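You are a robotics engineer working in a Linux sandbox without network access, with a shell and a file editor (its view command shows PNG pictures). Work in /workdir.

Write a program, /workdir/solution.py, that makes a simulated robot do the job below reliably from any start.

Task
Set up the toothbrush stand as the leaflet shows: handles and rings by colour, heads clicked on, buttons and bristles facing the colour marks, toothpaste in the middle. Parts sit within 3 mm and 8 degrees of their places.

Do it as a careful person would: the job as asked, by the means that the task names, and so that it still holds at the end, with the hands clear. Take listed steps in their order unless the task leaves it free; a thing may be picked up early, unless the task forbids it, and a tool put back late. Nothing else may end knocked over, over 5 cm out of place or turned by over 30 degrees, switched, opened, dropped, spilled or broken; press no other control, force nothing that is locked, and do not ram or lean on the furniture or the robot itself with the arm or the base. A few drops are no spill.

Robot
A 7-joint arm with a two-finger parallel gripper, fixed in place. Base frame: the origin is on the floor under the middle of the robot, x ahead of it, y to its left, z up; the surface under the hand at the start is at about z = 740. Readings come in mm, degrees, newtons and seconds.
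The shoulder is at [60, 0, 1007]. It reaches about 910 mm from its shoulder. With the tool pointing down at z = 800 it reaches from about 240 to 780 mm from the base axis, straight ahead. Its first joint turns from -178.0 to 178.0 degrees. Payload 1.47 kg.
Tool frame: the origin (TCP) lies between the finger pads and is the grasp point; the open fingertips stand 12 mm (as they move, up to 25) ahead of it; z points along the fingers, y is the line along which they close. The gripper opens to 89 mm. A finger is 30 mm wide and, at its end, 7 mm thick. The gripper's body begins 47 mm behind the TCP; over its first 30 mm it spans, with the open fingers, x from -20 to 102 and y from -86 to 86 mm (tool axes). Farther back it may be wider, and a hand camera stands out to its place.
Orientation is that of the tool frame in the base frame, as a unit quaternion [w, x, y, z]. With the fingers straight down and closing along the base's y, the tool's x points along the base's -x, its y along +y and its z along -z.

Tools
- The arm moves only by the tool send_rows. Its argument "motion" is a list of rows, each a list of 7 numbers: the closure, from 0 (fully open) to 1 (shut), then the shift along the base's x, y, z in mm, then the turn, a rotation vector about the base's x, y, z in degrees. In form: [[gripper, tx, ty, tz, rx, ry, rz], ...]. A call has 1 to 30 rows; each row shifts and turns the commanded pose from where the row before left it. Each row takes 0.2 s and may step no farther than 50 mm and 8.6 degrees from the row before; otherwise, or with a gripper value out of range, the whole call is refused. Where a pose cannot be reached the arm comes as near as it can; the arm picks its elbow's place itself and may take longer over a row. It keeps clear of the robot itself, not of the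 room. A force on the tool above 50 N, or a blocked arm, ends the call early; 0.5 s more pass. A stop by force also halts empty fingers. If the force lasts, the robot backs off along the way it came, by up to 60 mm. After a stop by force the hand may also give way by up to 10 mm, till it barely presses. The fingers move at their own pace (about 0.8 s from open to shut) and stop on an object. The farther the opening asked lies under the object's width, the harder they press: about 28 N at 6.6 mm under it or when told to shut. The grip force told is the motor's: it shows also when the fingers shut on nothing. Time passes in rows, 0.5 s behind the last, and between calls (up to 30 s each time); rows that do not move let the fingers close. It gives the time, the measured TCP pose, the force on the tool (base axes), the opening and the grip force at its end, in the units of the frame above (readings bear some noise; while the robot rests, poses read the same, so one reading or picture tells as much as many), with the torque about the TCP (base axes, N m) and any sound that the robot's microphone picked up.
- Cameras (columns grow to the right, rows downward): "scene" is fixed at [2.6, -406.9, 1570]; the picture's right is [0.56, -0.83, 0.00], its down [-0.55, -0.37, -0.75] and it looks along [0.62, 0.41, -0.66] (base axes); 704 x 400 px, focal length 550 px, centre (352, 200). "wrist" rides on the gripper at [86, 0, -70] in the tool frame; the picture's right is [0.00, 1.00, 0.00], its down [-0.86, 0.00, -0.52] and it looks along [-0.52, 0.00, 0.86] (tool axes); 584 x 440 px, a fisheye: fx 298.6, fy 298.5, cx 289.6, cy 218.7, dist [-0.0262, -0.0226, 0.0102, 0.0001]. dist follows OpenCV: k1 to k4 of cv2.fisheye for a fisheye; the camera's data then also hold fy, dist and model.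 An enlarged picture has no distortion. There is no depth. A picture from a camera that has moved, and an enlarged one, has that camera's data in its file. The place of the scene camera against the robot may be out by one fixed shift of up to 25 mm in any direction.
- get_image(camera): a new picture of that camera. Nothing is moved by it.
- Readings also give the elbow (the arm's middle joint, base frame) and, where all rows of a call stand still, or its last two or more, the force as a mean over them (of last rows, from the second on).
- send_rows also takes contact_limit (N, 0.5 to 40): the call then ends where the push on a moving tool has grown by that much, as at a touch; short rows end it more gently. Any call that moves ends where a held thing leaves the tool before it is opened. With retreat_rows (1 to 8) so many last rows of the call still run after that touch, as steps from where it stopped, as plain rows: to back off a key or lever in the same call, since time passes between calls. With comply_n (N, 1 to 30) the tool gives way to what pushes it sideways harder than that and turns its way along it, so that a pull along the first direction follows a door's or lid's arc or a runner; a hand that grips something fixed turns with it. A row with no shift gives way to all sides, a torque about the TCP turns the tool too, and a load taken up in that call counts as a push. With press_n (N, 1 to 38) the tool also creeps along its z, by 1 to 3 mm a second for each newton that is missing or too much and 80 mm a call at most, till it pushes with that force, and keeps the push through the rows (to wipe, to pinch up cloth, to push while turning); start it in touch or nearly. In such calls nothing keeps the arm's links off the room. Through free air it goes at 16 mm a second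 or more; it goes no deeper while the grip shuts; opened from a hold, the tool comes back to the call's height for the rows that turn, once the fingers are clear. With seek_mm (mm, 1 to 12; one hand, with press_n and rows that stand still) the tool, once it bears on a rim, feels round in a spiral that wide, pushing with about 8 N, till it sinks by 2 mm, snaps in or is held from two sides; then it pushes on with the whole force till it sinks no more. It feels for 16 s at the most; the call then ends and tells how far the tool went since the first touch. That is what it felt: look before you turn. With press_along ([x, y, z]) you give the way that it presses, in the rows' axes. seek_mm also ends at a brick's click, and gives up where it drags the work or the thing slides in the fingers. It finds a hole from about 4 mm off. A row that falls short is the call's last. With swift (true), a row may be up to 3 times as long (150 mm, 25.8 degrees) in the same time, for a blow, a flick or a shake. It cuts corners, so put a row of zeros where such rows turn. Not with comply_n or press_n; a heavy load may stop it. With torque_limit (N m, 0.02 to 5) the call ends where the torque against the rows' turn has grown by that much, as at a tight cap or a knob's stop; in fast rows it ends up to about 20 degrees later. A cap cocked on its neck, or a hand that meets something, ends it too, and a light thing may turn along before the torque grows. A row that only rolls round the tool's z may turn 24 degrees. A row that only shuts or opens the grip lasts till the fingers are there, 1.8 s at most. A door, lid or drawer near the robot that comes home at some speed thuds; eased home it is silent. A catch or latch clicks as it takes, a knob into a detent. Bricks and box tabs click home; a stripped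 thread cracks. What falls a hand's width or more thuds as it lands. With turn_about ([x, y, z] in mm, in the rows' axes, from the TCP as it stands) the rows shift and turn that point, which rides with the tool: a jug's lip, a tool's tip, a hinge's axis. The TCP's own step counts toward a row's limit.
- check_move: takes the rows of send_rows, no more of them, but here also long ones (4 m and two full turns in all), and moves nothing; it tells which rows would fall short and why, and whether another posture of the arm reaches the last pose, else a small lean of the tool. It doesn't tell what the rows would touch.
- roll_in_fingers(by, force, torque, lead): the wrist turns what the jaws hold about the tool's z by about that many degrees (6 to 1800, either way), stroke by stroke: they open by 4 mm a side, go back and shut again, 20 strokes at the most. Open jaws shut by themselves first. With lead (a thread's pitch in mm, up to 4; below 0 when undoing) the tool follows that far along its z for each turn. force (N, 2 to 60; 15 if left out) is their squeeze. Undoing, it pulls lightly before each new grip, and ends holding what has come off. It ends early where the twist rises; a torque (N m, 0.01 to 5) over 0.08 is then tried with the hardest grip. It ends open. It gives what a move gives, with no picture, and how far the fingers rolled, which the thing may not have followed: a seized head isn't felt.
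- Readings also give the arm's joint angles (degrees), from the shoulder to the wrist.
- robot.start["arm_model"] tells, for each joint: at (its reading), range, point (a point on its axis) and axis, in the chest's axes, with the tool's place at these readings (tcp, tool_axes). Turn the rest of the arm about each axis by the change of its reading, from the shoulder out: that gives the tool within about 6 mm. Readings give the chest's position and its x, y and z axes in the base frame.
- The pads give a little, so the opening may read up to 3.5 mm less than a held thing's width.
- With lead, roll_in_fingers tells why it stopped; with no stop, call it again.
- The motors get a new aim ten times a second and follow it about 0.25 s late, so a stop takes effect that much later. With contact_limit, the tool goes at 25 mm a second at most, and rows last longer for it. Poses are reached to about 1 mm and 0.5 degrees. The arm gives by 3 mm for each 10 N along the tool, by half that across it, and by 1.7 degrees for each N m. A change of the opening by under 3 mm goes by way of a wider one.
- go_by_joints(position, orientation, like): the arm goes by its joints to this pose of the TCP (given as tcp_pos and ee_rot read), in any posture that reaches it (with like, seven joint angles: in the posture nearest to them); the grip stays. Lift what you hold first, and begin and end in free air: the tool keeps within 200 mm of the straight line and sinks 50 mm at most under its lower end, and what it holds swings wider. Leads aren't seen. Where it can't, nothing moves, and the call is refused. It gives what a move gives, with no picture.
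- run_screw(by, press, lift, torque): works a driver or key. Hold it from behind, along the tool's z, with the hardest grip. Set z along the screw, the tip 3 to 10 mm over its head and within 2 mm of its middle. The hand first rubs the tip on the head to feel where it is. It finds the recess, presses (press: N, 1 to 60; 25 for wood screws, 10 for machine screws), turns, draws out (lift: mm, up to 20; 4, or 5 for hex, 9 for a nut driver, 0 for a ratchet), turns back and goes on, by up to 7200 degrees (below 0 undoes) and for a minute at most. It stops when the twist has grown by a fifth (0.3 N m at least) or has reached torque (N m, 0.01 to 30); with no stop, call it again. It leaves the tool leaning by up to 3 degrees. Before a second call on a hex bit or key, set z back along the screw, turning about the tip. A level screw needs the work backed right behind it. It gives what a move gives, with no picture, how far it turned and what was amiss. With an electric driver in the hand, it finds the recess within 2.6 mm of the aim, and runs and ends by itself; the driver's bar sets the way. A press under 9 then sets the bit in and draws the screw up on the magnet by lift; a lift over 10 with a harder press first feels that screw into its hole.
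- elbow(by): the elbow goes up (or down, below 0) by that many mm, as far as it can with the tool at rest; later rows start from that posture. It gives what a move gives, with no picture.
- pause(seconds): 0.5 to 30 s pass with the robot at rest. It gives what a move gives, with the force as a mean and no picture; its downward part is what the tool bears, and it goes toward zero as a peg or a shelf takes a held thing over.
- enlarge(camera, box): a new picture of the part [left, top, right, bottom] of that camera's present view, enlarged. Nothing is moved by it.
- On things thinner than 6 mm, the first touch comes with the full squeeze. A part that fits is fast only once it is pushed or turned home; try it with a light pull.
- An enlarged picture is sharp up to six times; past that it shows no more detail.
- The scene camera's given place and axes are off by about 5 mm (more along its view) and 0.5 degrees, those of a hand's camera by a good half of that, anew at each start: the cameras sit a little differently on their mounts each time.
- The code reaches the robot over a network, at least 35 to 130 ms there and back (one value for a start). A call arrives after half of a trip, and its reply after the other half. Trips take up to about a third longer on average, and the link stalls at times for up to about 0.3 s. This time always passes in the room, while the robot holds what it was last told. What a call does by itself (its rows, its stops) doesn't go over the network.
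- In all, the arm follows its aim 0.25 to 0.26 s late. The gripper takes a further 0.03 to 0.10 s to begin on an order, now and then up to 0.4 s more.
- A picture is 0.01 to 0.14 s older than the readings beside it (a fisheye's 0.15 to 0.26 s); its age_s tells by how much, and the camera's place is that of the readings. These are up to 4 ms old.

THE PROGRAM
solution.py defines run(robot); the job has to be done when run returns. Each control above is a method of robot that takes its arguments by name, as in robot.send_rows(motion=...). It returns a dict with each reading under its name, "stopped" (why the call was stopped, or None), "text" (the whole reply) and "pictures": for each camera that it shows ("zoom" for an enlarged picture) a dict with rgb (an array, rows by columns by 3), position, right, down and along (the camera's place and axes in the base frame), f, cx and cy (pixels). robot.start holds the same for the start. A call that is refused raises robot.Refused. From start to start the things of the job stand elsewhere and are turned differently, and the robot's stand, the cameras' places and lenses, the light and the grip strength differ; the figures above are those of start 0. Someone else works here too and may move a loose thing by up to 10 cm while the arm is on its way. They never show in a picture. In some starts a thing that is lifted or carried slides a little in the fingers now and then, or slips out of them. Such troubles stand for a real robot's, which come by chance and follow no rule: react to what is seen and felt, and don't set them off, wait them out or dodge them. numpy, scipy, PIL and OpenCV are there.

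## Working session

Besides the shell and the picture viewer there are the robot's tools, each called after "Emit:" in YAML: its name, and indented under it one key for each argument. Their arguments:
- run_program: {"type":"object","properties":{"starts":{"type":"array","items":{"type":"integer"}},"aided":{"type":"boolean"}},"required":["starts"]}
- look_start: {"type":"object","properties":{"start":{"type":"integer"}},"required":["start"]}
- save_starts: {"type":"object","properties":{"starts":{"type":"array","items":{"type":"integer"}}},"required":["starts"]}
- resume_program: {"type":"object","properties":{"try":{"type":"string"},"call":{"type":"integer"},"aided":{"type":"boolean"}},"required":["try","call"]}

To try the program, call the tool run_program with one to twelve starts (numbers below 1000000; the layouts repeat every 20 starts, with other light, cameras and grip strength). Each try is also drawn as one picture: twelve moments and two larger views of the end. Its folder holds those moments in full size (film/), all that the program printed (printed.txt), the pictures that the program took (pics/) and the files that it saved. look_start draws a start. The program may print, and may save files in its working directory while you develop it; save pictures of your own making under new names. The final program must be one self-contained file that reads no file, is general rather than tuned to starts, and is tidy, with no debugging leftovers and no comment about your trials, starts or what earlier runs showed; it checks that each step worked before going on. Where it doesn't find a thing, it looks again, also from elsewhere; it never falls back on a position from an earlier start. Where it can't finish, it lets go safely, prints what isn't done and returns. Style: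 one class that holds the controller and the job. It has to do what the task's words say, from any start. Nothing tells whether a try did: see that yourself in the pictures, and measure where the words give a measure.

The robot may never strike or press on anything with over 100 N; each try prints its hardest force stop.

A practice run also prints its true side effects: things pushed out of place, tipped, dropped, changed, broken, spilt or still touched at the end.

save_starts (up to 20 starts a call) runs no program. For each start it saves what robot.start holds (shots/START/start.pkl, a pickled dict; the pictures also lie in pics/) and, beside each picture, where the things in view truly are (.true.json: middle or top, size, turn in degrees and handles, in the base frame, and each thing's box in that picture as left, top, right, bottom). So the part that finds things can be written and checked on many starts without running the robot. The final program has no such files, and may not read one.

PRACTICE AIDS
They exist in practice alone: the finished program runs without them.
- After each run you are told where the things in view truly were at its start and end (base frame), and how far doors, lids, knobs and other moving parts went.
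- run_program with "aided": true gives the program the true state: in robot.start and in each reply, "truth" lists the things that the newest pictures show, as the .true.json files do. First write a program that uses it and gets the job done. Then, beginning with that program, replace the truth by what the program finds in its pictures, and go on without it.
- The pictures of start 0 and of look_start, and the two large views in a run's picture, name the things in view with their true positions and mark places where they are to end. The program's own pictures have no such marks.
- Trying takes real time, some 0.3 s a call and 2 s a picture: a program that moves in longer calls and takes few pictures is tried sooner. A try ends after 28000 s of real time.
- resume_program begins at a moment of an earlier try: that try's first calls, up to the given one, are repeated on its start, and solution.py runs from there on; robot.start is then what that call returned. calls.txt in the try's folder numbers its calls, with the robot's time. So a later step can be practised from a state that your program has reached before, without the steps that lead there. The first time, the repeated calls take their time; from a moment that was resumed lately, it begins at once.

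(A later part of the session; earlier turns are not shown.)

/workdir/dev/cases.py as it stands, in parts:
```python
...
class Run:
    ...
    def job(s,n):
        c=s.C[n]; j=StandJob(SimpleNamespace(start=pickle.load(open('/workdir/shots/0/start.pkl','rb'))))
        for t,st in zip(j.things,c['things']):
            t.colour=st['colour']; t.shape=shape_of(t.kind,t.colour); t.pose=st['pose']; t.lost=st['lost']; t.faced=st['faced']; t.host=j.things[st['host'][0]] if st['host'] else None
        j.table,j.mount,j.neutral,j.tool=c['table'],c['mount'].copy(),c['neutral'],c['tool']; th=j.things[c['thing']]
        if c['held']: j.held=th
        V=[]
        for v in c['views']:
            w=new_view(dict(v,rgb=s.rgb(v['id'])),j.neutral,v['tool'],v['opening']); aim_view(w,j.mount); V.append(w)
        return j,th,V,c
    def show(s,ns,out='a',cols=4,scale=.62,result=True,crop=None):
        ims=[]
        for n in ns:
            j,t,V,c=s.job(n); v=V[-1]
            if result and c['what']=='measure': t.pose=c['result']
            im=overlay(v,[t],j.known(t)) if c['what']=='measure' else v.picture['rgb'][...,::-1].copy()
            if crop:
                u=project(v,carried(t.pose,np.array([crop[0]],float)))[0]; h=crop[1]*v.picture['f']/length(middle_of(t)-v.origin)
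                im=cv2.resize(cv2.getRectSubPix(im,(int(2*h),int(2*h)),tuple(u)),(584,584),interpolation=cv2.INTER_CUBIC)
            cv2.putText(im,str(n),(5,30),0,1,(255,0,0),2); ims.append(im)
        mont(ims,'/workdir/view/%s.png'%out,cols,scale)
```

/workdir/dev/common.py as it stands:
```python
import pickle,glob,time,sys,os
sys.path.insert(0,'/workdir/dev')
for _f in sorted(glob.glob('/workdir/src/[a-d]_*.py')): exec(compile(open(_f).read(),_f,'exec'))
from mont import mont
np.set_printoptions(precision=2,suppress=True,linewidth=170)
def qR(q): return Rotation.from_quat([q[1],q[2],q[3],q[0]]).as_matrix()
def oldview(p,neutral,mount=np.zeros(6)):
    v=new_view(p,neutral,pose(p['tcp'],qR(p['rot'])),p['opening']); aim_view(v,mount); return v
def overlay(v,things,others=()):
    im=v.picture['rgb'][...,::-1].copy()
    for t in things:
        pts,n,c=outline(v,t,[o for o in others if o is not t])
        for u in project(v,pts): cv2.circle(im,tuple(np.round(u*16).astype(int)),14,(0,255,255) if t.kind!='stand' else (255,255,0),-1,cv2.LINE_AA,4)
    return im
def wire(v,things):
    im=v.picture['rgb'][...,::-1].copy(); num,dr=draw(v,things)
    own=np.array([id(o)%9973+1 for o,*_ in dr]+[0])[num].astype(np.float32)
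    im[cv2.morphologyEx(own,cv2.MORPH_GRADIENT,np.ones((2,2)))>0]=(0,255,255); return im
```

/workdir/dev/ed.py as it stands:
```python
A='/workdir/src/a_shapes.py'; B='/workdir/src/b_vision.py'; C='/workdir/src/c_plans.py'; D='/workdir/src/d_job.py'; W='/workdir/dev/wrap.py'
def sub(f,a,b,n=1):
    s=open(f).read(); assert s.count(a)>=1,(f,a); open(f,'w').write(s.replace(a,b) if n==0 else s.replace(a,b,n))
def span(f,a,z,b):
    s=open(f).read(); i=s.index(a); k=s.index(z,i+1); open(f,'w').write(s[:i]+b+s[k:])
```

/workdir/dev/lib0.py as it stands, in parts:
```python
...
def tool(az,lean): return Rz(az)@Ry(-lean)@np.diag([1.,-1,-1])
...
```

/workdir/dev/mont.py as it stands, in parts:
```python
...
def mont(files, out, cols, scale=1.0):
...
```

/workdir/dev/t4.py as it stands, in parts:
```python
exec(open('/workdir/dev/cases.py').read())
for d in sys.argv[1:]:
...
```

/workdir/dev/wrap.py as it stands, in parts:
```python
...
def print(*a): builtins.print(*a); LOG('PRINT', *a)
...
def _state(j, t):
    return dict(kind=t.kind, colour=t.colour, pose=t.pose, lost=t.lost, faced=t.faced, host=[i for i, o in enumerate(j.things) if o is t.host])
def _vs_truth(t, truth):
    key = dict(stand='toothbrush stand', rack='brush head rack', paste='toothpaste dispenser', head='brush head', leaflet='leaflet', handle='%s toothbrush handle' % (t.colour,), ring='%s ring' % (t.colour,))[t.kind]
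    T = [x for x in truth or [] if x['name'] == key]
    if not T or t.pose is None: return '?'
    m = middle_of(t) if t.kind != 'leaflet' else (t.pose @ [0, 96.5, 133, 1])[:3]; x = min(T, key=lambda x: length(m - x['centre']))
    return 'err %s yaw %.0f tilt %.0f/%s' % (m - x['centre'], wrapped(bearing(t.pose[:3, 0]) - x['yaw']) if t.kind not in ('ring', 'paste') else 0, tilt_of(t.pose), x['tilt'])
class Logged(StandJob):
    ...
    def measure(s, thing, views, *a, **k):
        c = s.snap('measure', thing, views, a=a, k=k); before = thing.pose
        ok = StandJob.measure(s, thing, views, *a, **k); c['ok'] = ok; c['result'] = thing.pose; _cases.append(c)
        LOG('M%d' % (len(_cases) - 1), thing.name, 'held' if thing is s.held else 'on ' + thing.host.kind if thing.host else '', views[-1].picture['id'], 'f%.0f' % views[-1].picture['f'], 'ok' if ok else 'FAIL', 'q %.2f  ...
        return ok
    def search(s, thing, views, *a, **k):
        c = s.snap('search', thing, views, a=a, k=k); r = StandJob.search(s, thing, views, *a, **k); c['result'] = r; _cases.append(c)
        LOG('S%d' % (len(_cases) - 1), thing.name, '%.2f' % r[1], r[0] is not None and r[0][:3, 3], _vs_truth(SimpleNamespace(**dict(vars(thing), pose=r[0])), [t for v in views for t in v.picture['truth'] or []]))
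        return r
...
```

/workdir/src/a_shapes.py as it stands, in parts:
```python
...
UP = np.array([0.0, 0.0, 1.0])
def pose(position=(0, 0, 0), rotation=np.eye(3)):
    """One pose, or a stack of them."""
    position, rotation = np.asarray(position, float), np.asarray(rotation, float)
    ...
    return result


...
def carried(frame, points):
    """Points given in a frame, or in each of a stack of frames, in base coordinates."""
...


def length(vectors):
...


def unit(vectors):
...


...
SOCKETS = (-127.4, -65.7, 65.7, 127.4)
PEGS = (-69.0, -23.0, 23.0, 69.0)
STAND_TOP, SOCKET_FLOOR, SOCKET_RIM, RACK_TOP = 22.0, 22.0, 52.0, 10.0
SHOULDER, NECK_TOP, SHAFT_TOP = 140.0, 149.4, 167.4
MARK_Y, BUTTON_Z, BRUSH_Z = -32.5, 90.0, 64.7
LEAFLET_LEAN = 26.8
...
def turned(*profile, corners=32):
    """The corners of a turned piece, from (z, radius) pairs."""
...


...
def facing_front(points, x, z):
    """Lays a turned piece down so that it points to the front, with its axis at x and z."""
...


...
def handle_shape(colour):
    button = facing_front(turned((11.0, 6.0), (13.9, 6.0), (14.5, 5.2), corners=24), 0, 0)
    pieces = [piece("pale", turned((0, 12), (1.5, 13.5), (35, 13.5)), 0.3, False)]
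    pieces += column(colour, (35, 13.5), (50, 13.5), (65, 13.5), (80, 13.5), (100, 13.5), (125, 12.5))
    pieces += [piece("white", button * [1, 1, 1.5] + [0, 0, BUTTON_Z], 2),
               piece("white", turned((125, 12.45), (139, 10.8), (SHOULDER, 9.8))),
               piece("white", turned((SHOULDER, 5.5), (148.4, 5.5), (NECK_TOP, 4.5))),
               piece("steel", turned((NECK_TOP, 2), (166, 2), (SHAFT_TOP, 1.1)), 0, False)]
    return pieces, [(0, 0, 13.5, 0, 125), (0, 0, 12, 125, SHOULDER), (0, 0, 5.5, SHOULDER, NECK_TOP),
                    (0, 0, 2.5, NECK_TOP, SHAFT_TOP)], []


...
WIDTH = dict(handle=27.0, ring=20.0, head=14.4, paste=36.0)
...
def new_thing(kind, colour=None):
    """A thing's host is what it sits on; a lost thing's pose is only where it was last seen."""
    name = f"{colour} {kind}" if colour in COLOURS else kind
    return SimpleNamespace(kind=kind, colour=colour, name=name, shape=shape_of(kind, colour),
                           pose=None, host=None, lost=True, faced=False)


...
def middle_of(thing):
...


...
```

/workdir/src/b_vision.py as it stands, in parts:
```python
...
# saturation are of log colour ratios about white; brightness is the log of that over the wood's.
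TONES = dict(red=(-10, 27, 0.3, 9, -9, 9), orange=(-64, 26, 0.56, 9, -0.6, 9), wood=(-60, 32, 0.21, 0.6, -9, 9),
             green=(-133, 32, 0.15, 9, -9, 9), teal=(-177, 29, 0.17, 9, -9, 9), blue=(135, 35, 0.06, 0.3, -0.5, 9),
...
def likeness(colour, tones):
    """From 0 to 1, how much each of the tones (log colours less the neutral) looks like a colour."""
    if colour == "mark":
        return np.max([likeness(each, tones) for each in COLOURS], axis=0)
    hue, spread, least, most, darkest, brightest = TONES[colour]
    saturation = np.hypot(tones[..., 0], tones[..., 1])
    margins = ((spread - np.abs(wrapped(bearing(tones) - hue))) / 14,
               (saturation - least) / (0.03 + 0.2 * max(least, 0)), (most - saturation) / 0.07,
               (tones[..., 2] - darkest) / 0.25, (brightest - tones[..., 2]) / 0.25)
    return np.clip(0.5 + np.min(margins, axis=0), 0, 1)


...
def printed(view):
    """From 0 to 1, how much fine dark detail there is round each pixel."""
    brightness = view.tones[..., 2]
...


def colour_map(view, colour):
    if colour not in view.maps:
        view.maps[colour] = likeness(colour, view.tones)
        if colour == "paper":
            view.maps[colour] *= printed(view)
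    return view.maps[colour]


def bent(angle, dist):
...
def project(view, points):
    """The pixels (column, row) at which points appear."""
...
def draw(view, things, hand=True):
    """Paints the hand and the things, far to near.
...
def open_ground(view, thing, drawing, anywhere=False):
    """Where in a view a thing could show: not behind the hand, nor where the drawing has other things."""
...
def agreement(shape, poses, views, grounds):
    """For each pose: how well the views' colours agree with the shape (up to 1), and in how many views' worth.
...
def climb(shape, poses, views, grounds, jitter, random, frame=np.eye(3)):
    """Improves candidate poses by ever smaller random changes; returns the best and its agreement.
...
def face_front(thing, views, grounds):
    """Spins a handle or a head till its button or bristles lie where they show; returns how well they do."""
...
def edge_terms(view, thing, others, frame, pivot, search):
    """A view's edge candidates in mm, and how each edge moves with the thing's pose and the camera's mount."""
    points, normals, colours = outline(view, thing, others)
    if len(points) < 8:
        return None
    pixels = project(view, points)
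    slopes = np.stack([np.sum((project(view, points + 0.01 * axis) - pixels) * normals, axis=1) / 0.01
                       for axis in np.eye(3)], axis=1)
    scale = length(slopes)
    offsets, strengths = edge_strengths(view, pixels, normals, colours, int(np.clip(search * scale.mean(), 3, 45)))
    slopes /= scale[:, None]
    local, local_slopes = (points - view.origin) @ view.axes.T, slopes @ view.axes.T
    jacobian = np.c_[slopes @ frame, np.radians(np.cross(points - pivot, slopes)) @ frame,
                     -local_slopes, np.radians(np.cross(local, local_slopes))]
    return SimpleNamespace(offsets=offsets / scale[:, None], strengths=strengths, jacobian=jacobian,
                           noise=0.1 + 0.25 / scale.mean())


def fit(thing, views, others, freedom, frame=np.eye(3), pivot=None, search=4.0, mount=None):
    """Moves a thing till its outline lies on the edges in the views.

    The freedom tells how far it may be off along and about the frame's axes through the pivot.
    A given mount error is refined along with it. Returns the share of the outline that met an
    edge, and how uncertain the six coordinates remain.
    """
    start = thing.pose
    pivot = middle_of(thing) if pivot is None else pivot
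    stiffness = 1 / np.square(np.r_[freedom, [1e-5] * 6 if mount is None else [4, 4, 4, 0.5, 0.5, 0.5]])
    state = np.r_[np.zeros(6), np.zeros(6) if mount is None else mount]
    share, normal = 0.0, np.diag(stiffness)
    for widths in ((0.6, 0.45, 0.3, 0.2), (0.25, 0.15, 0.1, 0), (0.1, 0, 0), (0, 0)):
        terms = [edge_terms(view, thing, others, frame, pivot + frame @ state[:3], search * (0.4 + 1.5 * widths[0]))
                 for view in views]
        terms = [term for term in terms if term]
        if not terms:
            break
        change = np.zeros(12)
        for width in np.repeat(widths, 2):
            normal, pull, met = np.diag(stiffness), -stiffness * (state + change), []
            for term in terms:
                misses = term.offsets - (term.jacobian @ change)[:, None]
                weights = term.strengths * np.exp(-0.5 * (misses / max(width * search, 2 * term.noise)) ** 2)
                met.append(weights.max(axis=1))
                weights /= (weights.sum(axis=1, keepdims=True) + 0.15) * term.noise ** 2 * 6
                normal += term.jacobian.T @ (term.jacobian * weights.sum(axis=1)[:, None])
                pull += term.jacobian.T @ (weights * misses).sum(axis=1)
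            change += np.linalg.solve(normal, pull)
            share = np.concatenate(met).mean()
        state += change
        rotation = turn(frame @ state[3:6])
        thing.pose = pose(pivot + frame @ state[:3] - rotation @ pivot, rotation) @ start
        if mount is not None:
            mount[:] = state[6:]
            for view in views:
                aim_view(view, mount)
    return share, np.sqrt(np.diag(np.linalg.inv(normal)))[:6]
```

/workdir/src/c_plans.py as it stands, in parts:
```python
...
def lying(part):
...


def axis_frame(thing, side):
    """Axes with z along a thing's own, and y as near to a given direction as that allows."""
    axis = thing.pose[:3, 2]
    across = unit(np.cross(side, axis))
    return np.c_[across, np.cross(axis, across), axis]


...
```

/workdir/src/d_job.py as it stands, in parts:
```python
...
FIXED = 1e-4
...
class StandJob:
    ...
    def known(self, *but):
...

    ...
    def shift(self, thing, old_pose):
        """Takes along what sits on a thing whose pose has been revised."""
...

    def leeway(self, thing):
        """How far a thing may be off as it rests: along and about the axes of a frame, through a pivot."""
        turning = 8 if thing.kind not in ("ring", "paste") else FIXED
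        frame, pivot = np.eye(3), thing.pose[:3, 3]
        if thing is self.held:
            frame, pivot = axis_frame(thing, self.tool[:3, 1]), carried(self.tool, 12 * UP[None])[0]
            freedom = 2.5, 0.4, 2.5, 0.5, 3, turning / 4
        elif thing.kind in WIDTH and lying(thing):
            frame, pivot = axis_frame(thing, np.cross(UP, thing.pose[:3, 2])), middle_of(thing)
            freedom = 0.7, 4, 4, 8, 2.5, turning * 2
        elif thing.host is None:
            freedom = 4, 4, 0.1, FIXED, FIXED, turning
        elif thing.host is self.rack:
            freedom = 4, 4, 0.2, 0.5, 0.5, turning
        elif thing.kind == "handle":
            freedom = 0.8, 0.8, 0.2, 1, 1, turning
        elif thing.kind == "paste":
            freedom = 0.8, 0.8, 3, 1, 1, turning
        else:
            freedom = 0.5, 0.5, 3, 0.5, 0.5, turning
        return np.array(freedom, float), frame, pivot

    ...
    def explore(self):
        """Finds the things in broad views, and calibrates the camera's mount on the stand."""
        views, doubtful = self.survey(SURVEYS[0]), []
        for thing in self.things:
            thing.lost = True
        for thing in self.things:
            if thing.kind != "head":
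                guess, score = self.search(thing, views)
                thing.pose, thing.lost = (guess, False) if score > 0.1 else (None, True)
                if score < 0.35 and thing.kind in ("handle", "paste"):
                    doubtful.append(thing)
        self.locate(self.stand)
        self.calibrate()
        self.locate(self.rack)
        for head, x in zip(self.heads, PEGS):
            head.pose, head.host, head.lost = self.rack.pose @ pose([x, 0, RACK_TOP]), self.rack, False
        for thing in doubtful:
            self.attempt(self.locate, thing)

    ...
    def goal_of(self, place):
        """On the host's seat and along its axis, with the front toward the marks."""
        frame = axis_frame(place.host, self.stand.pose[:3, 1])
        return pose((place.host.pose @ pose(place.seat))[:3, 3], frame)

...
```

View /workdir/view/a.png

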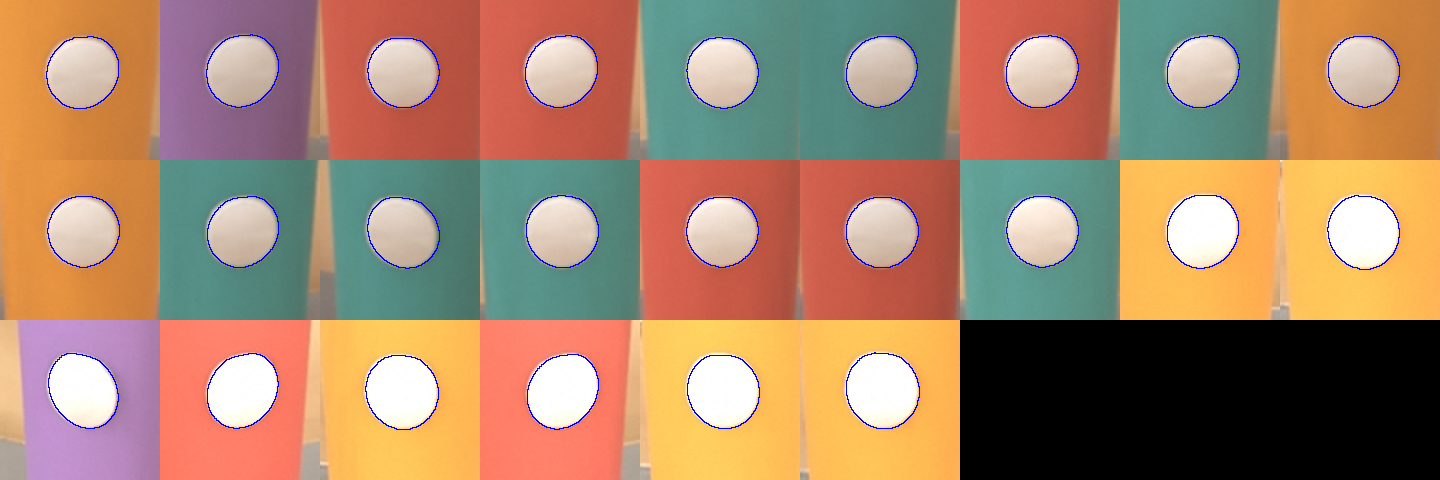

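```bash
cd /workdir; python - <<'E'
exec(open('/workdir/dev/ed.py').read())
sub(A,"-32.5, 90.0, 64.7","-32.5, 91.8, 64.7")
sub(A,"    button = facing_front(turned((11.0, 6.0), (13.9, 6.0), (14.5, 5.2), corners=24), 0, 0)\n",
"    button = facing_front(turned((13.0, 5.5), (14.1, 4.8), (14.8, 2.9), (15.1, 0.5), corners=24), 0, 0)\n")
sub(A,"button * [1, 1, 1.5]","button * [1, 1, 1.55]")
sub(A,"pose=None, host=None, lost=True","pose=None, host=None, seat=None, lost=True")
sub(A,'''"""A thing's host is what it sits on; a lost thing's pose is only where it was last seen."""''','''"""A thing sits at a seat in its host's frame, or on the table. A lost thing's pose is only a guess."""''')
sub(B,'orange=(-64, 26, 0.56, 9, -0.6, 9)','orange=(-62, 26, 0.46, 9, -0.6, 9)')
sub(B,'''(0.03 + 0.2 * max(least, 0))''','''(0.04 + 0.12 * max(least, 0))''')
sub(B,'''            view.maps[colour] *= printed(view)
''','''            view.maps[colour] *= printed(view)
        if colour == "white":
            view.maps[colour] *= 1 - colour_map(view, "blue")
''')
sub(B,'''                     -local_slopes, np.radians(np.cross(local, local_slopes))]''',
'''                     -local_slopes, np.radians(np.cross(local, local_slopes)),
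                     np.sum(slopes * (points - middle_of(thing)), axis=1) / thing.shape.reach, np.ones(len(points))]''')
sub(B,'''"""A view's edge candidates in mm, and how each edge moves with the thing's pose and the camera's mount."""''',
'''"""A view's edge candidates in mm, and how each edge moves with the unknowns.

    These are the thing's pose, the camera's mount, and small errors in the shape's size and stoutness.
    """''')
sub(B,'''[4, 4, 4, 0.5, 0.5, 0.5]])
    state = np.r_[np.zeros(6), np.zeros(6) if mount is None else mount]
''','''[4, 4, 4, 0.5, 0.5, 0.5], 0.25, 0.12])
    state = np.r_[np.zeros(6), np.zeros(6) if mount is None else mount, 0, 0]
''')
sub(B,"change = np.zeros(12)","change = np.zeros(len(state))")
sub(B,"        state += change\n","        state[:12] += change[:12]\n")
sub(B,"mount[:] = state[6:]","mount[:] = state[6:12]")
sub(B,"term.noise ** 2 * 6","term.noise ** 2 * 24")
sub(C,'''def axis_frame(thing, side):
    """Axes with z along a thing's own, and y as near to a given direction as that allows."""
    axis = thing.pose[:3, 2]
''','''def axis_frame(axis, side):
    """Axes with a given z, and y as near to a given direction as that allows."""
''')
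sub(D,"axis_frame(place.host, ","axis_frame(place.host.pose[:3, 2], ")
span(D,'    def leeway(','    def search(','''    def resting(self, thing):
        """A thing's pose, put right by what it rests on."""
        position, side, axis = thing.pose[:3, 3], thing.pose[:3, 1], thing.pose[:3, 2]
        if thing is self.held:
            return thing.pose
        if thing.host:
            return pose((thing.host.pose @ pose(thing.seat))[:3, 3], axis_frame(thing.host.pose[:3, 2], side))
        if lying(thing):
            return pose([*position[:2], self.table + WIDTH[thing.kind] / 2], axis_frame(unit(axis * [1, 1, 0]), side))
        return pose([*position[:2], self.table], axis_frame(UP, side))

    def leeway(self, thing):
        """How far a thing may be off as it rests: along and about the axes of a frame, through a pivot."""
        turning = 8 if thing.kind not in ("ring", "paste") else FIXED
        frame, pivot = np.eye(3), thing.pose[:3, 3]
        if thing is self.held:
            frame, pivot = axis_frame(thing.pose[:3, 2], self.tool[:3, 1]), carried(self.tool, 12 * UP[None])[0]
            freedom = 1.0, 0.5, 2, 0.5, 0.5 if thing.kind == "ring" else 3, turning / 4
        elif lying(thing):
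            frame, pivot = axis_frame(thing.pose[:3, 2], np.cross(UP, thing.pose[:3, 2])), middle_of(thing)
            freedom = 0.5, 4, 4, 8, 1.5, turning * 2
        elif thing.host is None:
            freedom = 4, 4, 0.1, FIXED, FIXED, turning
        elif thing.host.kind == "handle":
            freedom = 0.3, 0.3, 3, 0.5, 0.5, turning
        else:
            freedom = 1.5, 1.5, 0.3, 0.3, 0.3, turning
        return np.array(freedom, float), frame, pivot

    def measure(self, thing, views, roam=0.0, respin=True):
        """Fits a thing to views, after a search round its pose if it may roam. Tells whether it is there."""
        before, others = thing.pose, self.known(thing)
        others = [other for other in others if other.host is not thing or thing.kind == "handle"]
        thing.pose = self.resting(thing)
        grounds = [open_ground(view, thing, draw(view, others)) for view in views]
        if roam and thing.host is None:
            freedom, frame, _ = self.leeway(thing)
            jitter = np.r_[freedom[:5], 0 if thing.kind in WIDTH else 0.5] * roam
            thing.pose, _ = climb(thing.shape, thing.pose[None], views, grounds, np.r_[jitter, 0], self.random, frame)
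            thing.pose = self.resting(thing)
        if roam and respin and thing.kind in ("handle", "head"):
            freedom, frame, pivot = self.leeway(thing)
            if thing.kind == "handle":
                fit(thing, views, others, np.r_[freedom[:5], FIXED], frame, pivot)
            thing.faced = face_front(thing, views, grounds) > dict(handle=20, head=8)[thing.kind]
        freedom, frame, pivot = self.leeway(thing)
        freedom[5] = freedom[5] if respin else min(freedom[5], 1.0)
        share, _ = fit(thing, views, others, freedom, frame, pivot)
        score = agreement(thing.shape, thing.pose[None], views, grounds)[0][0]
        thing.quality = share, score
        if share < 0.25 or thing.lost and score < 0.2:
            thing.pose = before
            return False
        self.shift(thing, before)
        return True

''')
sub(D,'''            head.pose, head.host, head.lost = self.rack.pose @ pose([x, 0, RACK_TOP]), self.rack, False
''','''            head.host, head.seat, head.lost = self.rack, [x, 0, RACK_TOP], False
            head.pose = self.rack.pose @ pose(head.seat)
''')
sub(W,"faced=t.faced, host","faced=t.faced, seat=t.seat, host")
sub('/workdir/dev/cases.py',"        j.table,j.mount","""        for t,st in zip(j.things,c['things']):
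            t.seat=st.get('seat')
            if t.host and t.seat is None:
                l=(np.linalg.inv(t.host.pose)@t.pose)[:3,3]
                t.seat={'handle':[min(SOCKETS,key=lambda x:abs(x-l[0])),0,22],'paste':[0,0,22],'ring':[0,0,SHOULDER],'head':[min(PEGS,key=lambda x:abs(x-l[0])),0,RACK_TOP] if t.host.kind=='rack' else [0,0,NECK_TOP]}[t.kind]
        j.table,j.mount""")
E
cat > dev/ev.py <<'E'
# replay logged measures: python dev/ev.py run kind[,kind] [max per class] [show]
exec(open('/workdir/dev/cases.py').read())
import collections
kinds=sys.argv[2].split(','); mx=int(sys.argv[3]) if len(sys.argv)>3 else 6; ims=[]
for d in sys.argv[1].split(','):
  R=Run(d); cnt=collections.Counter()
  for n,c in enumerate(R.C):
    if c['what']!='measure': continue
    st=c['things'][c['thing']]
    if st['kind'] not in kinds: continue
    cl=(st['kind'],'held' if c['held'] else c['things'][st['host'][0]]['kind'] if st['host'] else 'table', 'near' if length(c['tool'][:3,3]-st['pose'][:3,3])<(230 if st['kind'] in('handle','paste') else 130) else 'far','lost'*st['lost'])
    if os.environ.get('CL') and os.environ['CL'] not in ' '.join(cl): continue
    cnt[cl]+=1
    if cnt[cl]>mx: continue
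    j,t,V,c=R.job(n); t0=time.time(); ok=j.measure(t,V,*c['args']['a'],**c['args']['k'])
    print(d[-3:],n,t.name,*cl[1:],'ok' if ok else 'FAIL','q %.2f %.2f'%t.quality,'faced'*int(t.faced),_vs_truth(t,V[-1].picture['truth']),'%.1fs'%(time.time()-t0))
    if len(sys.argv)>4:
        v=V[-1]; im=overlay(v,[t],j.known(t)); u=project(v,carried(t.pose,t.shape.corners)); m=(u.min(0)+u.max(0))/2; h=min(np.ptp(u,axis=0).max()/2+15,292)
        im=cv2.resize(cv2.getRectSubPix(im,(int(2*h),int(2*h)),tuple(m)),(360,360),interpolation=cv2.INTER_CUBIC); cv2.putText(im,str(n),(5,25),0,.8,(255,0,0),2); ims.append(im)
if ims: mont(ims[:16],'/workdir/view/%s.png'%sys.argv[4],4)
E
export OMP_NUM_THREADS=1 OPENBLAS_NUM_THREADS=1; (python dev/ev.py 013_start0 handle,paste 5 >/tmp/o1 2>&1 & python dev/ev.py 013_start25 handle,paste 5 > /tmp/o2 2>&1; wait); cat /tmp/o1 /tmp/o2
```

```text
rt0 23 orange handle table far  ok q 0.88 0.62 faced err [-1.66  1.22 -0.65] yaw 1 tilt 0/0 1.1s
rt0 25 orange handle table near  ok q 0.92 0.59 faced err [-1.16  1.26 -0.64] yaw -4 tilt 0/0 0.3s
rt0 27 orange handle held near  ok q 0.56 0.52 faced err [-1.72 -0.1  -0.33] yaw -3 tilt 1/1 0.4s
rt0 29 orange handle stand far  ok q 0.88 0.69 faced err [-0.66  0.24 -0.61] yaw -0 tilt 0/0 0.3s
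rt0 31 orange handle stand near  ok q 0.96 0.65 faced err [-0.34  0.06 -0.62] yaw 3 tilt 0/0 0.3s
rt0 33 orange handle held near  ok q 0.55 0.33 faced err [-0.9   0.67 -1.12] yaw 4 tilt 1/1 0.4s
rt0 35 orange handle stand far  ok q 0.89 0.67 faced err [-1.12  0.3  -0.63] yaw -1 tilt 0/0 0.3s
rt0 37 purple handle table far  ok q 0.87 0.72  err [-0.74  2.09 -0.66] yaw 10 tilt 0/0 1.0s
rt0 39 purple handle table far  ok q 0.85 0.75  err [-0.99  1.8  -0.45] yaw 9 tilt 0/0 1.9s
rt0 41 purple handle table far  ok q 0.85 0.78 faced err [-0.85  2.   -0.48] yaw -1 tilt 0/0 2.3s
rt0 43 purple handle table near  ok q 0.91 0.57 faced err [-0.38  2.03 -0.64] yaw -6 tilt 0/0 0.2s
rt0 45 purple handle held near  ok q 0.69 0.46 faced err [-2.07 -0.39 -1.47] yaw -5 tilt 0/0 0.3s
rt0 47 purple handle table far  ok q 0.86 0.60 faced err [-1.43  0.56 -0.65] yaw -1 tilt 0/0 1.0s
rt0 49 purple handle table near  ok q 0.92 0.53 faced err [-1.    0.48 -0.64] yaw -6 tilt 0/0 0.4s
rt0 51 purple handle held near  ok q 0.56 0.38 faced err [-0.21 -0.24  0.05] yaw -4 tilt 1/1 0.4s
rt0 53 purple handle stand far  ok q 0.88 0.74 faced err [-1.35  0.58 -0.6 ] yaw -0 tilt 0/0 0.4s
rt0 57 teal handle table near  ok q 0.93 0.56 faced err [-0.78  1.8  -0.64] yaw -10 tilt 0/0 0.4s
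rt0 61 red handle table near  ok q 0.83 0.66 faced err [-1.14  1.11 -0.64] yaw 4 tilt 0/0 0.4s
rt0 63 red handle held near  ok q 0.58 0.49 faced err [-0.64  0.37 -1.77] yaw 3 tilt 1/1 0.4s
rt0 65 red handle stand far  ok q 0.90 0.71 faced err [-0.98 -0.08 -0.63] yaw -1 tilt 0/0 0.3s
rt0 67 red handle stand near  ok q 0.93 0.59 faced err [-0.49 -0.27 -0.61] yaw -4 tilt 0/0 0.3s
rt0 71 red handle stand far  ok q 0.91 0.69 faced err [-1.27  0.25 -0.62] yaw -0 tilt 0/0 0.3s
rt0 74 teal handle table far lost ok q 0.90 0.66 faced err [-1.73  0.72 -0.65] yaw -1 tilt 0/0 0.8s
rt0 82 teal handle stand near  ok q 0.90 0.60 faced err [-0.95  0.03 -0.61] yaw -4 tilt 0/0 0.3s
rt0 96 purple handle stand near  ok q 0.94 0.52 faced err [-1.18  0.92 -0.61] yaw -3 tilt 0/0 0.3s
rt0 108 teal handle stand near  ok q 0.90 0.53 faced err [-1.28  0.35 -0.61] yaw -4 tilt 0/0 0.3s
rt0 236 paste table far  ok q 0.74 0.66  err [-0.66  1.53 -0.36] yaw 0 tilt 0/0 0.5s
rt0 238 paste table near  ok q 0.28 0.63  err [-1.02  1.59 -0.34] yaw 0 tilt 0/0 0.2s
rt0 240 paste held near  ok q 0.74 0.56  err [-1.25  1.14 -1.02] yaw 0 tilt 1/1 0.3s
rt0 242 paste stand far  ok q 0.78 0.68  err [-0.3   1.39 -0.4 ] yaw 0 tilt 0/0 0.3s
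rt0 244 paste stand far  ok q 0.79 0.68  err [-0.51  1.15 -0.39] yaw 0 tilt 0/0 0.3s
rt0 355 paste stand far  ok q 0.79 0.67  err [-0.52  1.23 -0.39] yaw 0 tilt 0/0 0.3s
rt0 409 red handle table near lost ok q 0.83 0.59 faced err [-0.01  1.29  0.67] yaw -0 tilt 92/91 0.8s
rt0 498 paste stand far  ok q 0.79 0.68  err [-0.31  1.21 -0.39] yaw 0 tilt 0/0 0.3s
t25 23 orange handle table far  ok q 0.88 0.64 faced err [-2.26  1.3  -0.48] yaw -1 tilt 0/0 1.2s
t25 25 orange handle table near  ok q 0.92 0.48 faced err [-1.85  1.33 -0.46] yaw -5 tilt 0/0 0.3s
t25 27 orange handle held near  ok q 0.58 0.44 faced err [-1.7   0.11 -0.69] yaw -5 tilt 1/1 0.4s
t25 29 orange handle stand far  ok q 0.75 0.60 faced err [-2.15  0.23 -0.48] yaw -0 tilt 0/0 0.3s
t25 31 orange handle stand near  ok q 0.86 0.42 faced err [-1.99  0.29 -0.43] yaw 3 tilt 0/0 0.3s
t25 33 orange handle held near  ok q 0.58 0.47 faced err [-1.81  0.92 -0.65] yaw 3 tilt 1/1 0.3s
t25 34 orange handle held near  ok q 0.56 0.48 faced err [-2.19  1.02 -1.7 ] yaw 3 tilt 1/1 0.5s
t25 36 orange handle stand far  ok q 0.73 0.57 faced err [-1.16 -0.16 -0.47] yaw -0 tilt 0/0 0.3s
t25 38 purple handle table far  ok q 0.83 0.65  err [-2.09  0.49 -0.49] yaw -2 tilt 0/0 1.0s
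t25 40 purple handle table far  ok q 0.76 0.72  err [-2.19  0.41 -0.29] yaw 3 tilt 0/0 1.8s
t25 42 purple handle table far  ok q 0.79 0.72 faced err [-2.16  0.58 -0.35] yaw 0 tilt 0/0 2.5s
t25 44 purple handle table near  ok q 0.94 0.43 faced err [-1.67  0.47 -0.46] yaw -2 tilt 0/0 0.3s
t25 46 purple handle held near  ok q 0.61 0.35 faced err [-1.4   0.23 -0.59] yaw -2 tilt 0/0 0.3s
t25 47 purple handle held near  ok q 0.38 0.35 faced err [-2.86  0.53 -5.21] yaw -2 tilt 2/0 0.5s
t25 49 purple handle stand far  ok q 0.85 0.67 faced err [-1.62  0.33 -0.42] yaw -0 tilt 0/0 0.3s
t25 51 red handle table far  ok q 0.88 0.54 faced err [-2.36 -0.58 -0.48] yaw 0 tilt 0/0 0.8s
t25 53 red handle table near  ok q 0.90 0.39 faced err [-2.66  0.33 -0.46] yaw 3 tilt 0/0 0.3s
t25 57 red handle stand far  ok q 0.91 0.66 faced err [-1.58  1.06 -0.47] yaw 0 tilt 0/0 0.3s
t25 61 teal handle table near  ok q 0.94 0.51 faced err [-1.84  0.44 -0.46] yaw 3 tilt 0/0 0.3s
t25 65 teal handle stand far  ok q 0.88 0.61 faced err [-2.27  0.08 -0.45] yaw -1 tilt 0/0 0.3s
t25 67 teal handle stand near  ok q 0.88 0.55 faced err [-2.26  0.14 -0.43] yaw -7 tilt 0/0 0.3s
t25 81 purple handle stand near  ok q 0.93 0.36 faced err [-1.3   0.8  -0.43] yaw -5 tilt 0/0 0.4s
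t25 89 purple handle stand near  ok q 0.92 0.40 faced err [-0.89  0.69 -0.44] yaw -6 tilt 0/0 0.4s
t25 101 red handle stand near  ok q 0.94 0.51 faced err [-1.63  1.   -0.43] yaw 5 tilt 0/0 0.4s
t25 285 paste table far  ok q 0.61 0.50  err [-0.5   0.22 -0.19] yaw 0 tilt 0/0 0.5s
t25 287 paste table near  ok q 0.38 0.49  err [-1.43  0.5  -0.17] yaw 0 tilt 0/0 0.3s
t25 289 paste held near  ok q 0.80 0.45  err [-1.27  0.25 -1.47] yaw 0 tilt 0/0 0.3s
t25 291 paste stand far  ok q 0.80 0.64  err [-0.91  1.22 -0.23] yaw 0 tilt 1/0 0.4s
t25 293 paste stand far  ok q 0.77 0.54  err [-1.02  1.32 -0.24] yaw 0 tilt 1/0 0.4s
t25 336 teal handle table far lost FAIL q 0.35 0.00  err [  1.7   -0.5  -22.47] yaw -141 tilt 0/0 1.0s
t25 339 teal handle table far lost FAIL q 0.21 0.04  err [ 47.13 -14.48 -93.29] yaw 123 tilt 90/0 1.0s
t25 342 teal handle table far lost FAIL q 0.50 0.00  err [-22.45  -0.04 -22.47] yaw 149 tilt 0/0 0.9s
t25 349 purple handle table near  ok q 0.76 0.04 faced err [-0.53 -0.43 -0.46] yaw 1 tilt 0/0 0.3s
t25 353 teal handle table far lost ok q 0.39 0.35  err [  8.43  -1.67 -22.46] yaw 7 tilt 0/0 0.8s
t25 411 paste stand far  ok q 0.79 0.62  err [-0.76  1.02 -0.21] yaw 0 tilt 1/0 0.3s
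t25 497 paste stand far  ok q 0.77 0.55  err [-0.82  1.12 -0.21] yaw 0 tilt 1/0 0.3s
```

```bash
cd /workdir; export OMP_NUM_THREADS=1 OPENBLAS_NUM_THREADS=1; (python dev/ev.py 013_start0,013_start25 ring 4 >/tmp/o1 2>&1 & (CL=rack python dev/ev.py 013_start0,013_start25 head 6 a; CL=near python dev/ev.py 013_start0,013_start25 paste 6 b) > /tmp/o2 2>&1; wait); cat /tmp/o1 /tmp/o2; python -c "
import cv2,numpy as np; a=cv2.imread('view/a.png'); b=cv2.imread('view/b.png'); cv2.imwrite('view/a.png',np.vstack([a,b]))"
```

```text
rt0 91 purple ring table far  ok q 0.94 0.75  err [-0.63  0.77  0.16] yaw 0 tilt 0/0 0.5s
rt0 93 purple ring table near  ok q 0.85 0.74  err [-0.9   0.63  0.16] yaw 0 tilt 0/0 0.2s
rt0 95 purple ring held near  ok q 0.51 0.43  err [-1.14  1.17 -1.73] yaw 0 tilt 1/1 0.3s
rt0 99 purple ring handle far  ok q 0.81 0.66  err [-1.59  0.13  2.58] yaw 0 tilt 0/0 0.3s
rt0 101 purple ring handle near  ok q 0.85 0.77  err [-1.38 -0.06 -3.2 ] yaw 0 tilt 0/0 0.3s
rt0 103 teal ring table far  ok q 0.95 0.73  err [-1.22  0.9   0.16] yaw 0 tilt 0/0 0.4s
rt0 105 teal ring table near  ok q 0.59 0.63  err [-1.27  0.64  0.16] yaw 0 tilt 0/0 0.2s
rt0 107 teal ring held near  ok q 0.36 0.34  err [-1.81  0.28 -2.48] yaw 0 tilt 0/2 0.2s
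rt0 110 teal ring held near  ok q 0.39 0.28  err [-2.51 -0.76 -5.4 ] yaw 0 tilt 0/20 0.3s
rt0 113 teal ring held near  ok q 0.37 0.12  err [-2.29 -1.55 -7.46] yaw 0 tilt 0/23 0.3s
rt0 115 red ring table far  ok q 0.77 0.78  err [-0.61  1.28  0.16] yaw 0 tilt 0/0 0.4s
rt0 117 red ring table near  ok q 0.91 0.70  err [-0.26  0.92  0.16] yaw 0 tilt 0/0 0.2s
rt0 126 red ring handle far  ok q 0.84 0.73  err [-1.07 -0.25  2.56] yaw 0 tilt 0/0 0.3s
rt0 132 purple ring handle far  ok q 0.81 0.68  err [-1.83  0.26  2.75] yaw 0 tilt 0/0 0.2s
rt0 134 purple ring handle near  ok q 0.86 0.78  err [-1.57  0.02 -4.11] yaw 0 tilt 0/0 0.3s
rt0 136 teal ring table far  ok q 0.93 0.71  err [-0.6   1.54  0.16] yaw 0 tilt 0/0 0.4s
rt0 138 teal ring table near  ok q 0.58 0.61  err [-0.6   1.08  0.16] yaw 0 tilt 0/0 0.2s
rt0 141 orange ring table far lost FAIL q 0.87 -0.02  err [-0.3   0.58  0.16] yaw 0 tilt 0/0 0.4s
rt0 146 purple ring handle far  ok q 0.80 0.67  err [-1.89  0.14  2.93] yaw 0 tilt 0/0 0.2s
rt0 148 purple ring handle near  ok q 0.84 0.71  err [-1.54 -0.21 -4.02] yaw 0 tilt 0/0 0.2s
rt0 160 purple ring handle near  ok q 0.87 0.78  err [-1.53  0.03 -3.86] yaw 0 tilt 0/0 0.2s
rt0 465 orange ring table far lost FAIL q 0.14 0.07  err [0.79 8.23 5.66] yaw 0 tilt 90/0 0.4s
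rt0 487 orange ring table far lost FAIL q 0.85 -0.04  err [-0.84  1.72  0.16] yaw 0 tilt 0/0 0.3s
t25 76 purple ring table far  ok q 0.94 0.74  err [-1.31  1.16  0.33] yaw 0 tilt 0/0 0.3s
t25 78 purple ring table near  ok q 0.82 0.71  err [-1.76  0.8   0.33] yaw 0 tilt 0/0 0.2s
t25 80 purple ring held near  ok q 0.55 0.46  err [-1.48  0.42 -0.41] yaw 0 tilt 1/1 0.3s
t25 84 purple ring handle far  ok q 0.82 0.68  err [-2.48 -0.37  3.  ] yaw 0 tilt 1/0 0.3s
t25 86 purple ring handle near  ok q 0.86 0.77  err [-2.3  -0.34 -4.51] yaw 0 tilt 1/0 0.3s
t25 88 purple ring held near  ok q 0.59 0.57  err [-1.98 -0.37 -3.28] yaw 0 tilt 1/2 0.3s
t25 92 purple ring handle far  ok q 0.88 0.67  err [-1.78  1.05  1.55] yaw 0 tilt 0/0 0.3s
t25 94 purple ring handle near  ok q 0.87 0.77  err [-1.68  1.08 -2.36] yaw 0 tilt 0/0 0.2s
t25 96 red ring table far  ok q 0.86 0.74  err [-1.1   0.97  0.33] yaw 0 tilt 0/0 0.4s
t25 98 red ring table near  ok q 0.90 0.63  err [-1.59  0.89  0.33] yaw 0 tilt 0/0 0.2s
t25 100 red ring held near  ok q 0.78 0.63  err [-1.09  0.85 -0.8 ] yaw 0 tilt 1/1 0.3s
t25 104 red ring handle far  ok q 0.85 0.67  err [-1.51  0.19  2.43] yaw 0 tilt 0/0 0.2s
t25 106 red ring handle near  ok q 0.88 0.74  err [-1.46  0.1  -3.2 ] yaw 0 tilt 0/0 0.2s
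t25 108 red ring held near  ok q 0.77 0.69  err [-1.79  0.3  -2.61] yaw 0 tilt 1/1 0.3s
t25 112 red ring handle far  ok q 0.86 0.70  err [-2.67  0.06  3.03] yaw 0 tilt 0/0 0.2s
t25 114 red ring handle near  ok q 0.82 0.75  err [-2.59  0.17 -3.61] yaw 0 tilt 0/0 0.2s
t25 122 teal ring table far  ok q 0.96 0.71  err [-0.52  0.36  0.33] yaw 0 tilt 0/0 0.4s
t25 124 teal ring table near  ok q 0.59 0.66  err [-0.92  0.08  0.33] yaw 0 tilt 0/0 0.2s
t25 376 orange ring table far lost ok q 0.94 0.60  err [-0.94  0.49  0.33] yaw 0 tilt 0/0 0.4s
t25 395 orange ring table far lost ok q 0.94 0.62  err [-1.09  0.25  0.33] yaw 0 tilt 0/0 0.4s
t25 478 orange ring table far lost ok q 0.93 0.60  err [-0.71  0.43  0.33] yaw 0 tilt 0/0 0.4s
t25 483 orange ring table far lost ok q 0.94 0.57  err [-0.92  0.24  0.33] yaw 0 tilt 0/0 0.4s
rt0 166 head rack far  ok q 0.70 0.23 faced err [-0.7   1.36 -0.42] yaw 0 tilt 0/0 0.6s
rt0 170 head rack far  ok q 0.70 0.21 faced err [-0.48  1.33 -0.81] yaw 0 tilt 0/0 0.6s
rt0 180 head rack far  ok q 0.70 0.33 faced err [-0.57  1.34 -0.81] yaw 0 tilt 0/0 0.5s
rt0 184 head rack far  ok q 0.69 0.41 faced err [-0.03  1.57 -1.08] yaw 0 tilt 0/0 0.5s
rt0 193 head rack far  ok q 0.70 0.10 faced err [-0.59  1.13 -1.09] yaw 1 tilt 0/0 0.4s
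rt0 197 head rack far  ok q 0.68 0.47 faced err [ 0.27  1.7  -1.72] yaw 0 tilt 0/0 0.5s
t25 172 head rack far  ok q 0.54 0.00  err [-0.34  0.84 -0.22] yaw 1 tilt 0/0 0.5s
t25 176 head rack far  ok q 0.36 -0.08  err [-0.47  0.99 -0.3 ] yaw 1 tilt 0/0 0.5s
t25 182 head rack far  ok q 0.39 -0.16  err [-0.91  0.64 -0.27] yaw 3 tilt 0/0 0.5s
t25 186 head rack far  ok q 0.37 -0.19  err [-0.82  0.58 -0.1 ] yaw 3 tilt 0/0 0.4s
t25 198 head rack far  ok q 0.66 0.21 faced err [-0.44  0.37 -0.13] yaw 0 tilt 0/0 0.5s
t25 202 head rack far  ok q 0.73 0.11 faced err [-0.61  0.37  0.07] yaw 0 tilt 0/0 0.4s
rt0 238 paste table near  ok q 0.28 0.63  err [-1.02  1.59 -0.34] yaw 0 tilt 0/0 0.2s
rt0 240 paste held near  ok q 0.74 0.56  err [-1.25  1.14 -1.02] yaw 0 tilt 1/1 0.3s
t25 287 paste table near  ok q 0.38 0.49  err [-1.43  0.5  -0.17] yaw 0 tilt 0/0 0.2s
t25 289 paste held near  ok q 0.80 0.45  err [-1.27  0.25 -1.47] yaw 0 tilt 0/0 0.2s
```

View /workdir/view/a.png

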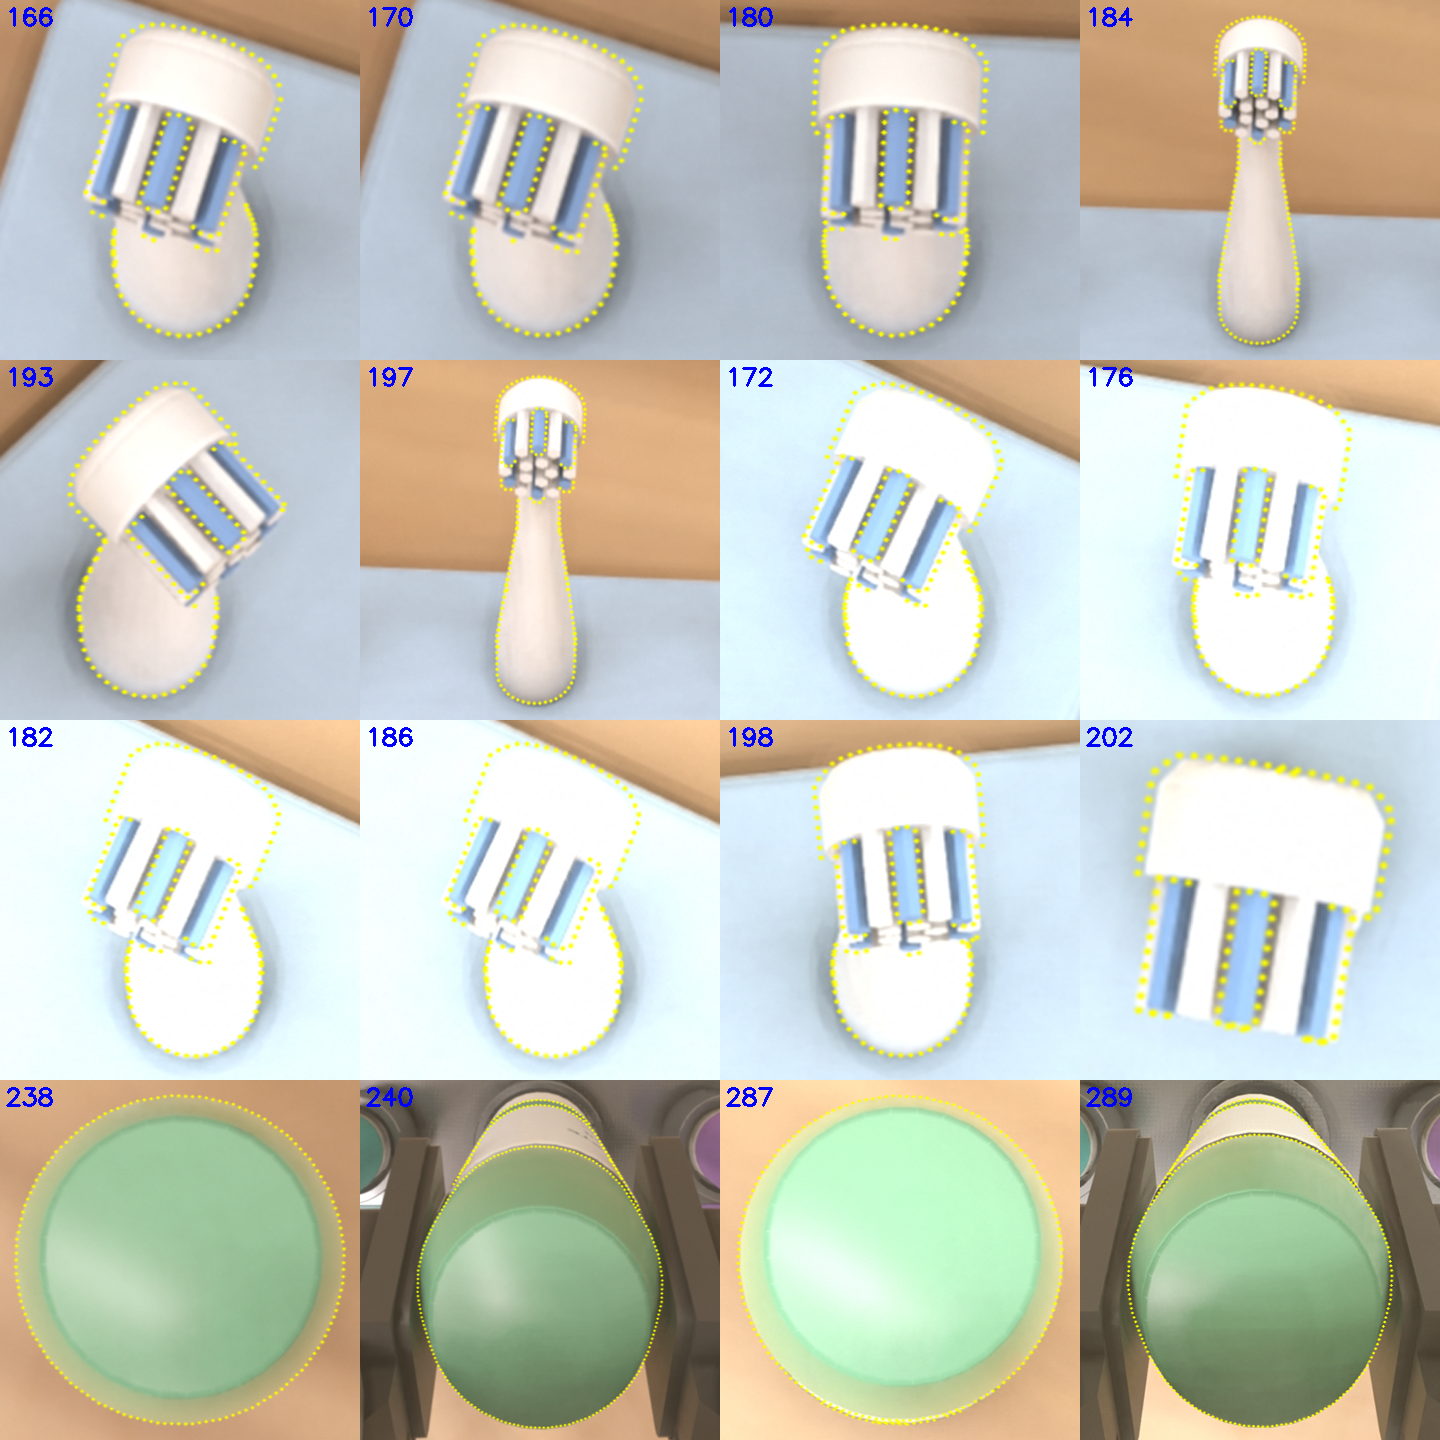

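```bash
cd /workdir; cat > /tmp/v.py <<'E'
exec(open('/workdir/dev/cases.py').read())
ims=[]
for d,ns in (('013_start0',(11,141,89)),('013_start25',(11,376))):
  R=Run(d)
  for n in ns:
    j,t,V,c=R.job(n); T=[x for v in V for x in v.picture['truth'] if x['name']=='orange ring'][0]
    for v in V:
        p=np.array(T['centre'])+[-1,1,0]; u=project(v,p); h=int(25*v.picture['f']/((p-v.origin)@v.axes[2]))
        if min(u)<h or max(u)>583-h or h<5: continue
        x,y=u.astype(int); tn=v.tones[y-h:y+h,x-h:x+h]; s=length(tn[...,:2])
        print(d,n,h,'wood %.2f'%np.median(s),'ring',np.percentile(s,[88,93,98]))
        a=cv2.resize(v.picture['rgb'][y-h:y+h,x-h:x+h,::-1],(170,170),interpolation=cv2.INTER_CUBIC); b=cv2.applyColorMap(cv2.resize(np.uint8(np.clip(s*255,0,255)),(170,170)),cv2.COLORMAP_JET)
        ims.append(np.vstack([a,b]))
mont(ims,'/workdir/view/a.png',8)
E
python /tmp/v.py
```

```text
013_start0 11 34 wood 0.21 ring [0.3  0.34 0.54]
013_start0 11 34 wood 0.24 ring [0.44 0.5  0.7 ]
013_start0 141 130 wood 0.22 ring [0.26 0.42 0.58]
013_start0 89 38 wood 0.20 ring [0.31 0.46 0.73]
013_start0 89 40 wood 0.22 ring [0.35 0.42 0.58]
013_start25 11 34 wood 0.29 ring [0.55 0.64 0.81]
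013_start25 11 36 wood 0.26 ring [0.4  0.51 0.57]
013_start25 11 35 wood 0.25 ring [0.48 0.54 0.75]
013_start25 376 130 wood 0.26 ring [0.3  0.49 0.6 ]
```

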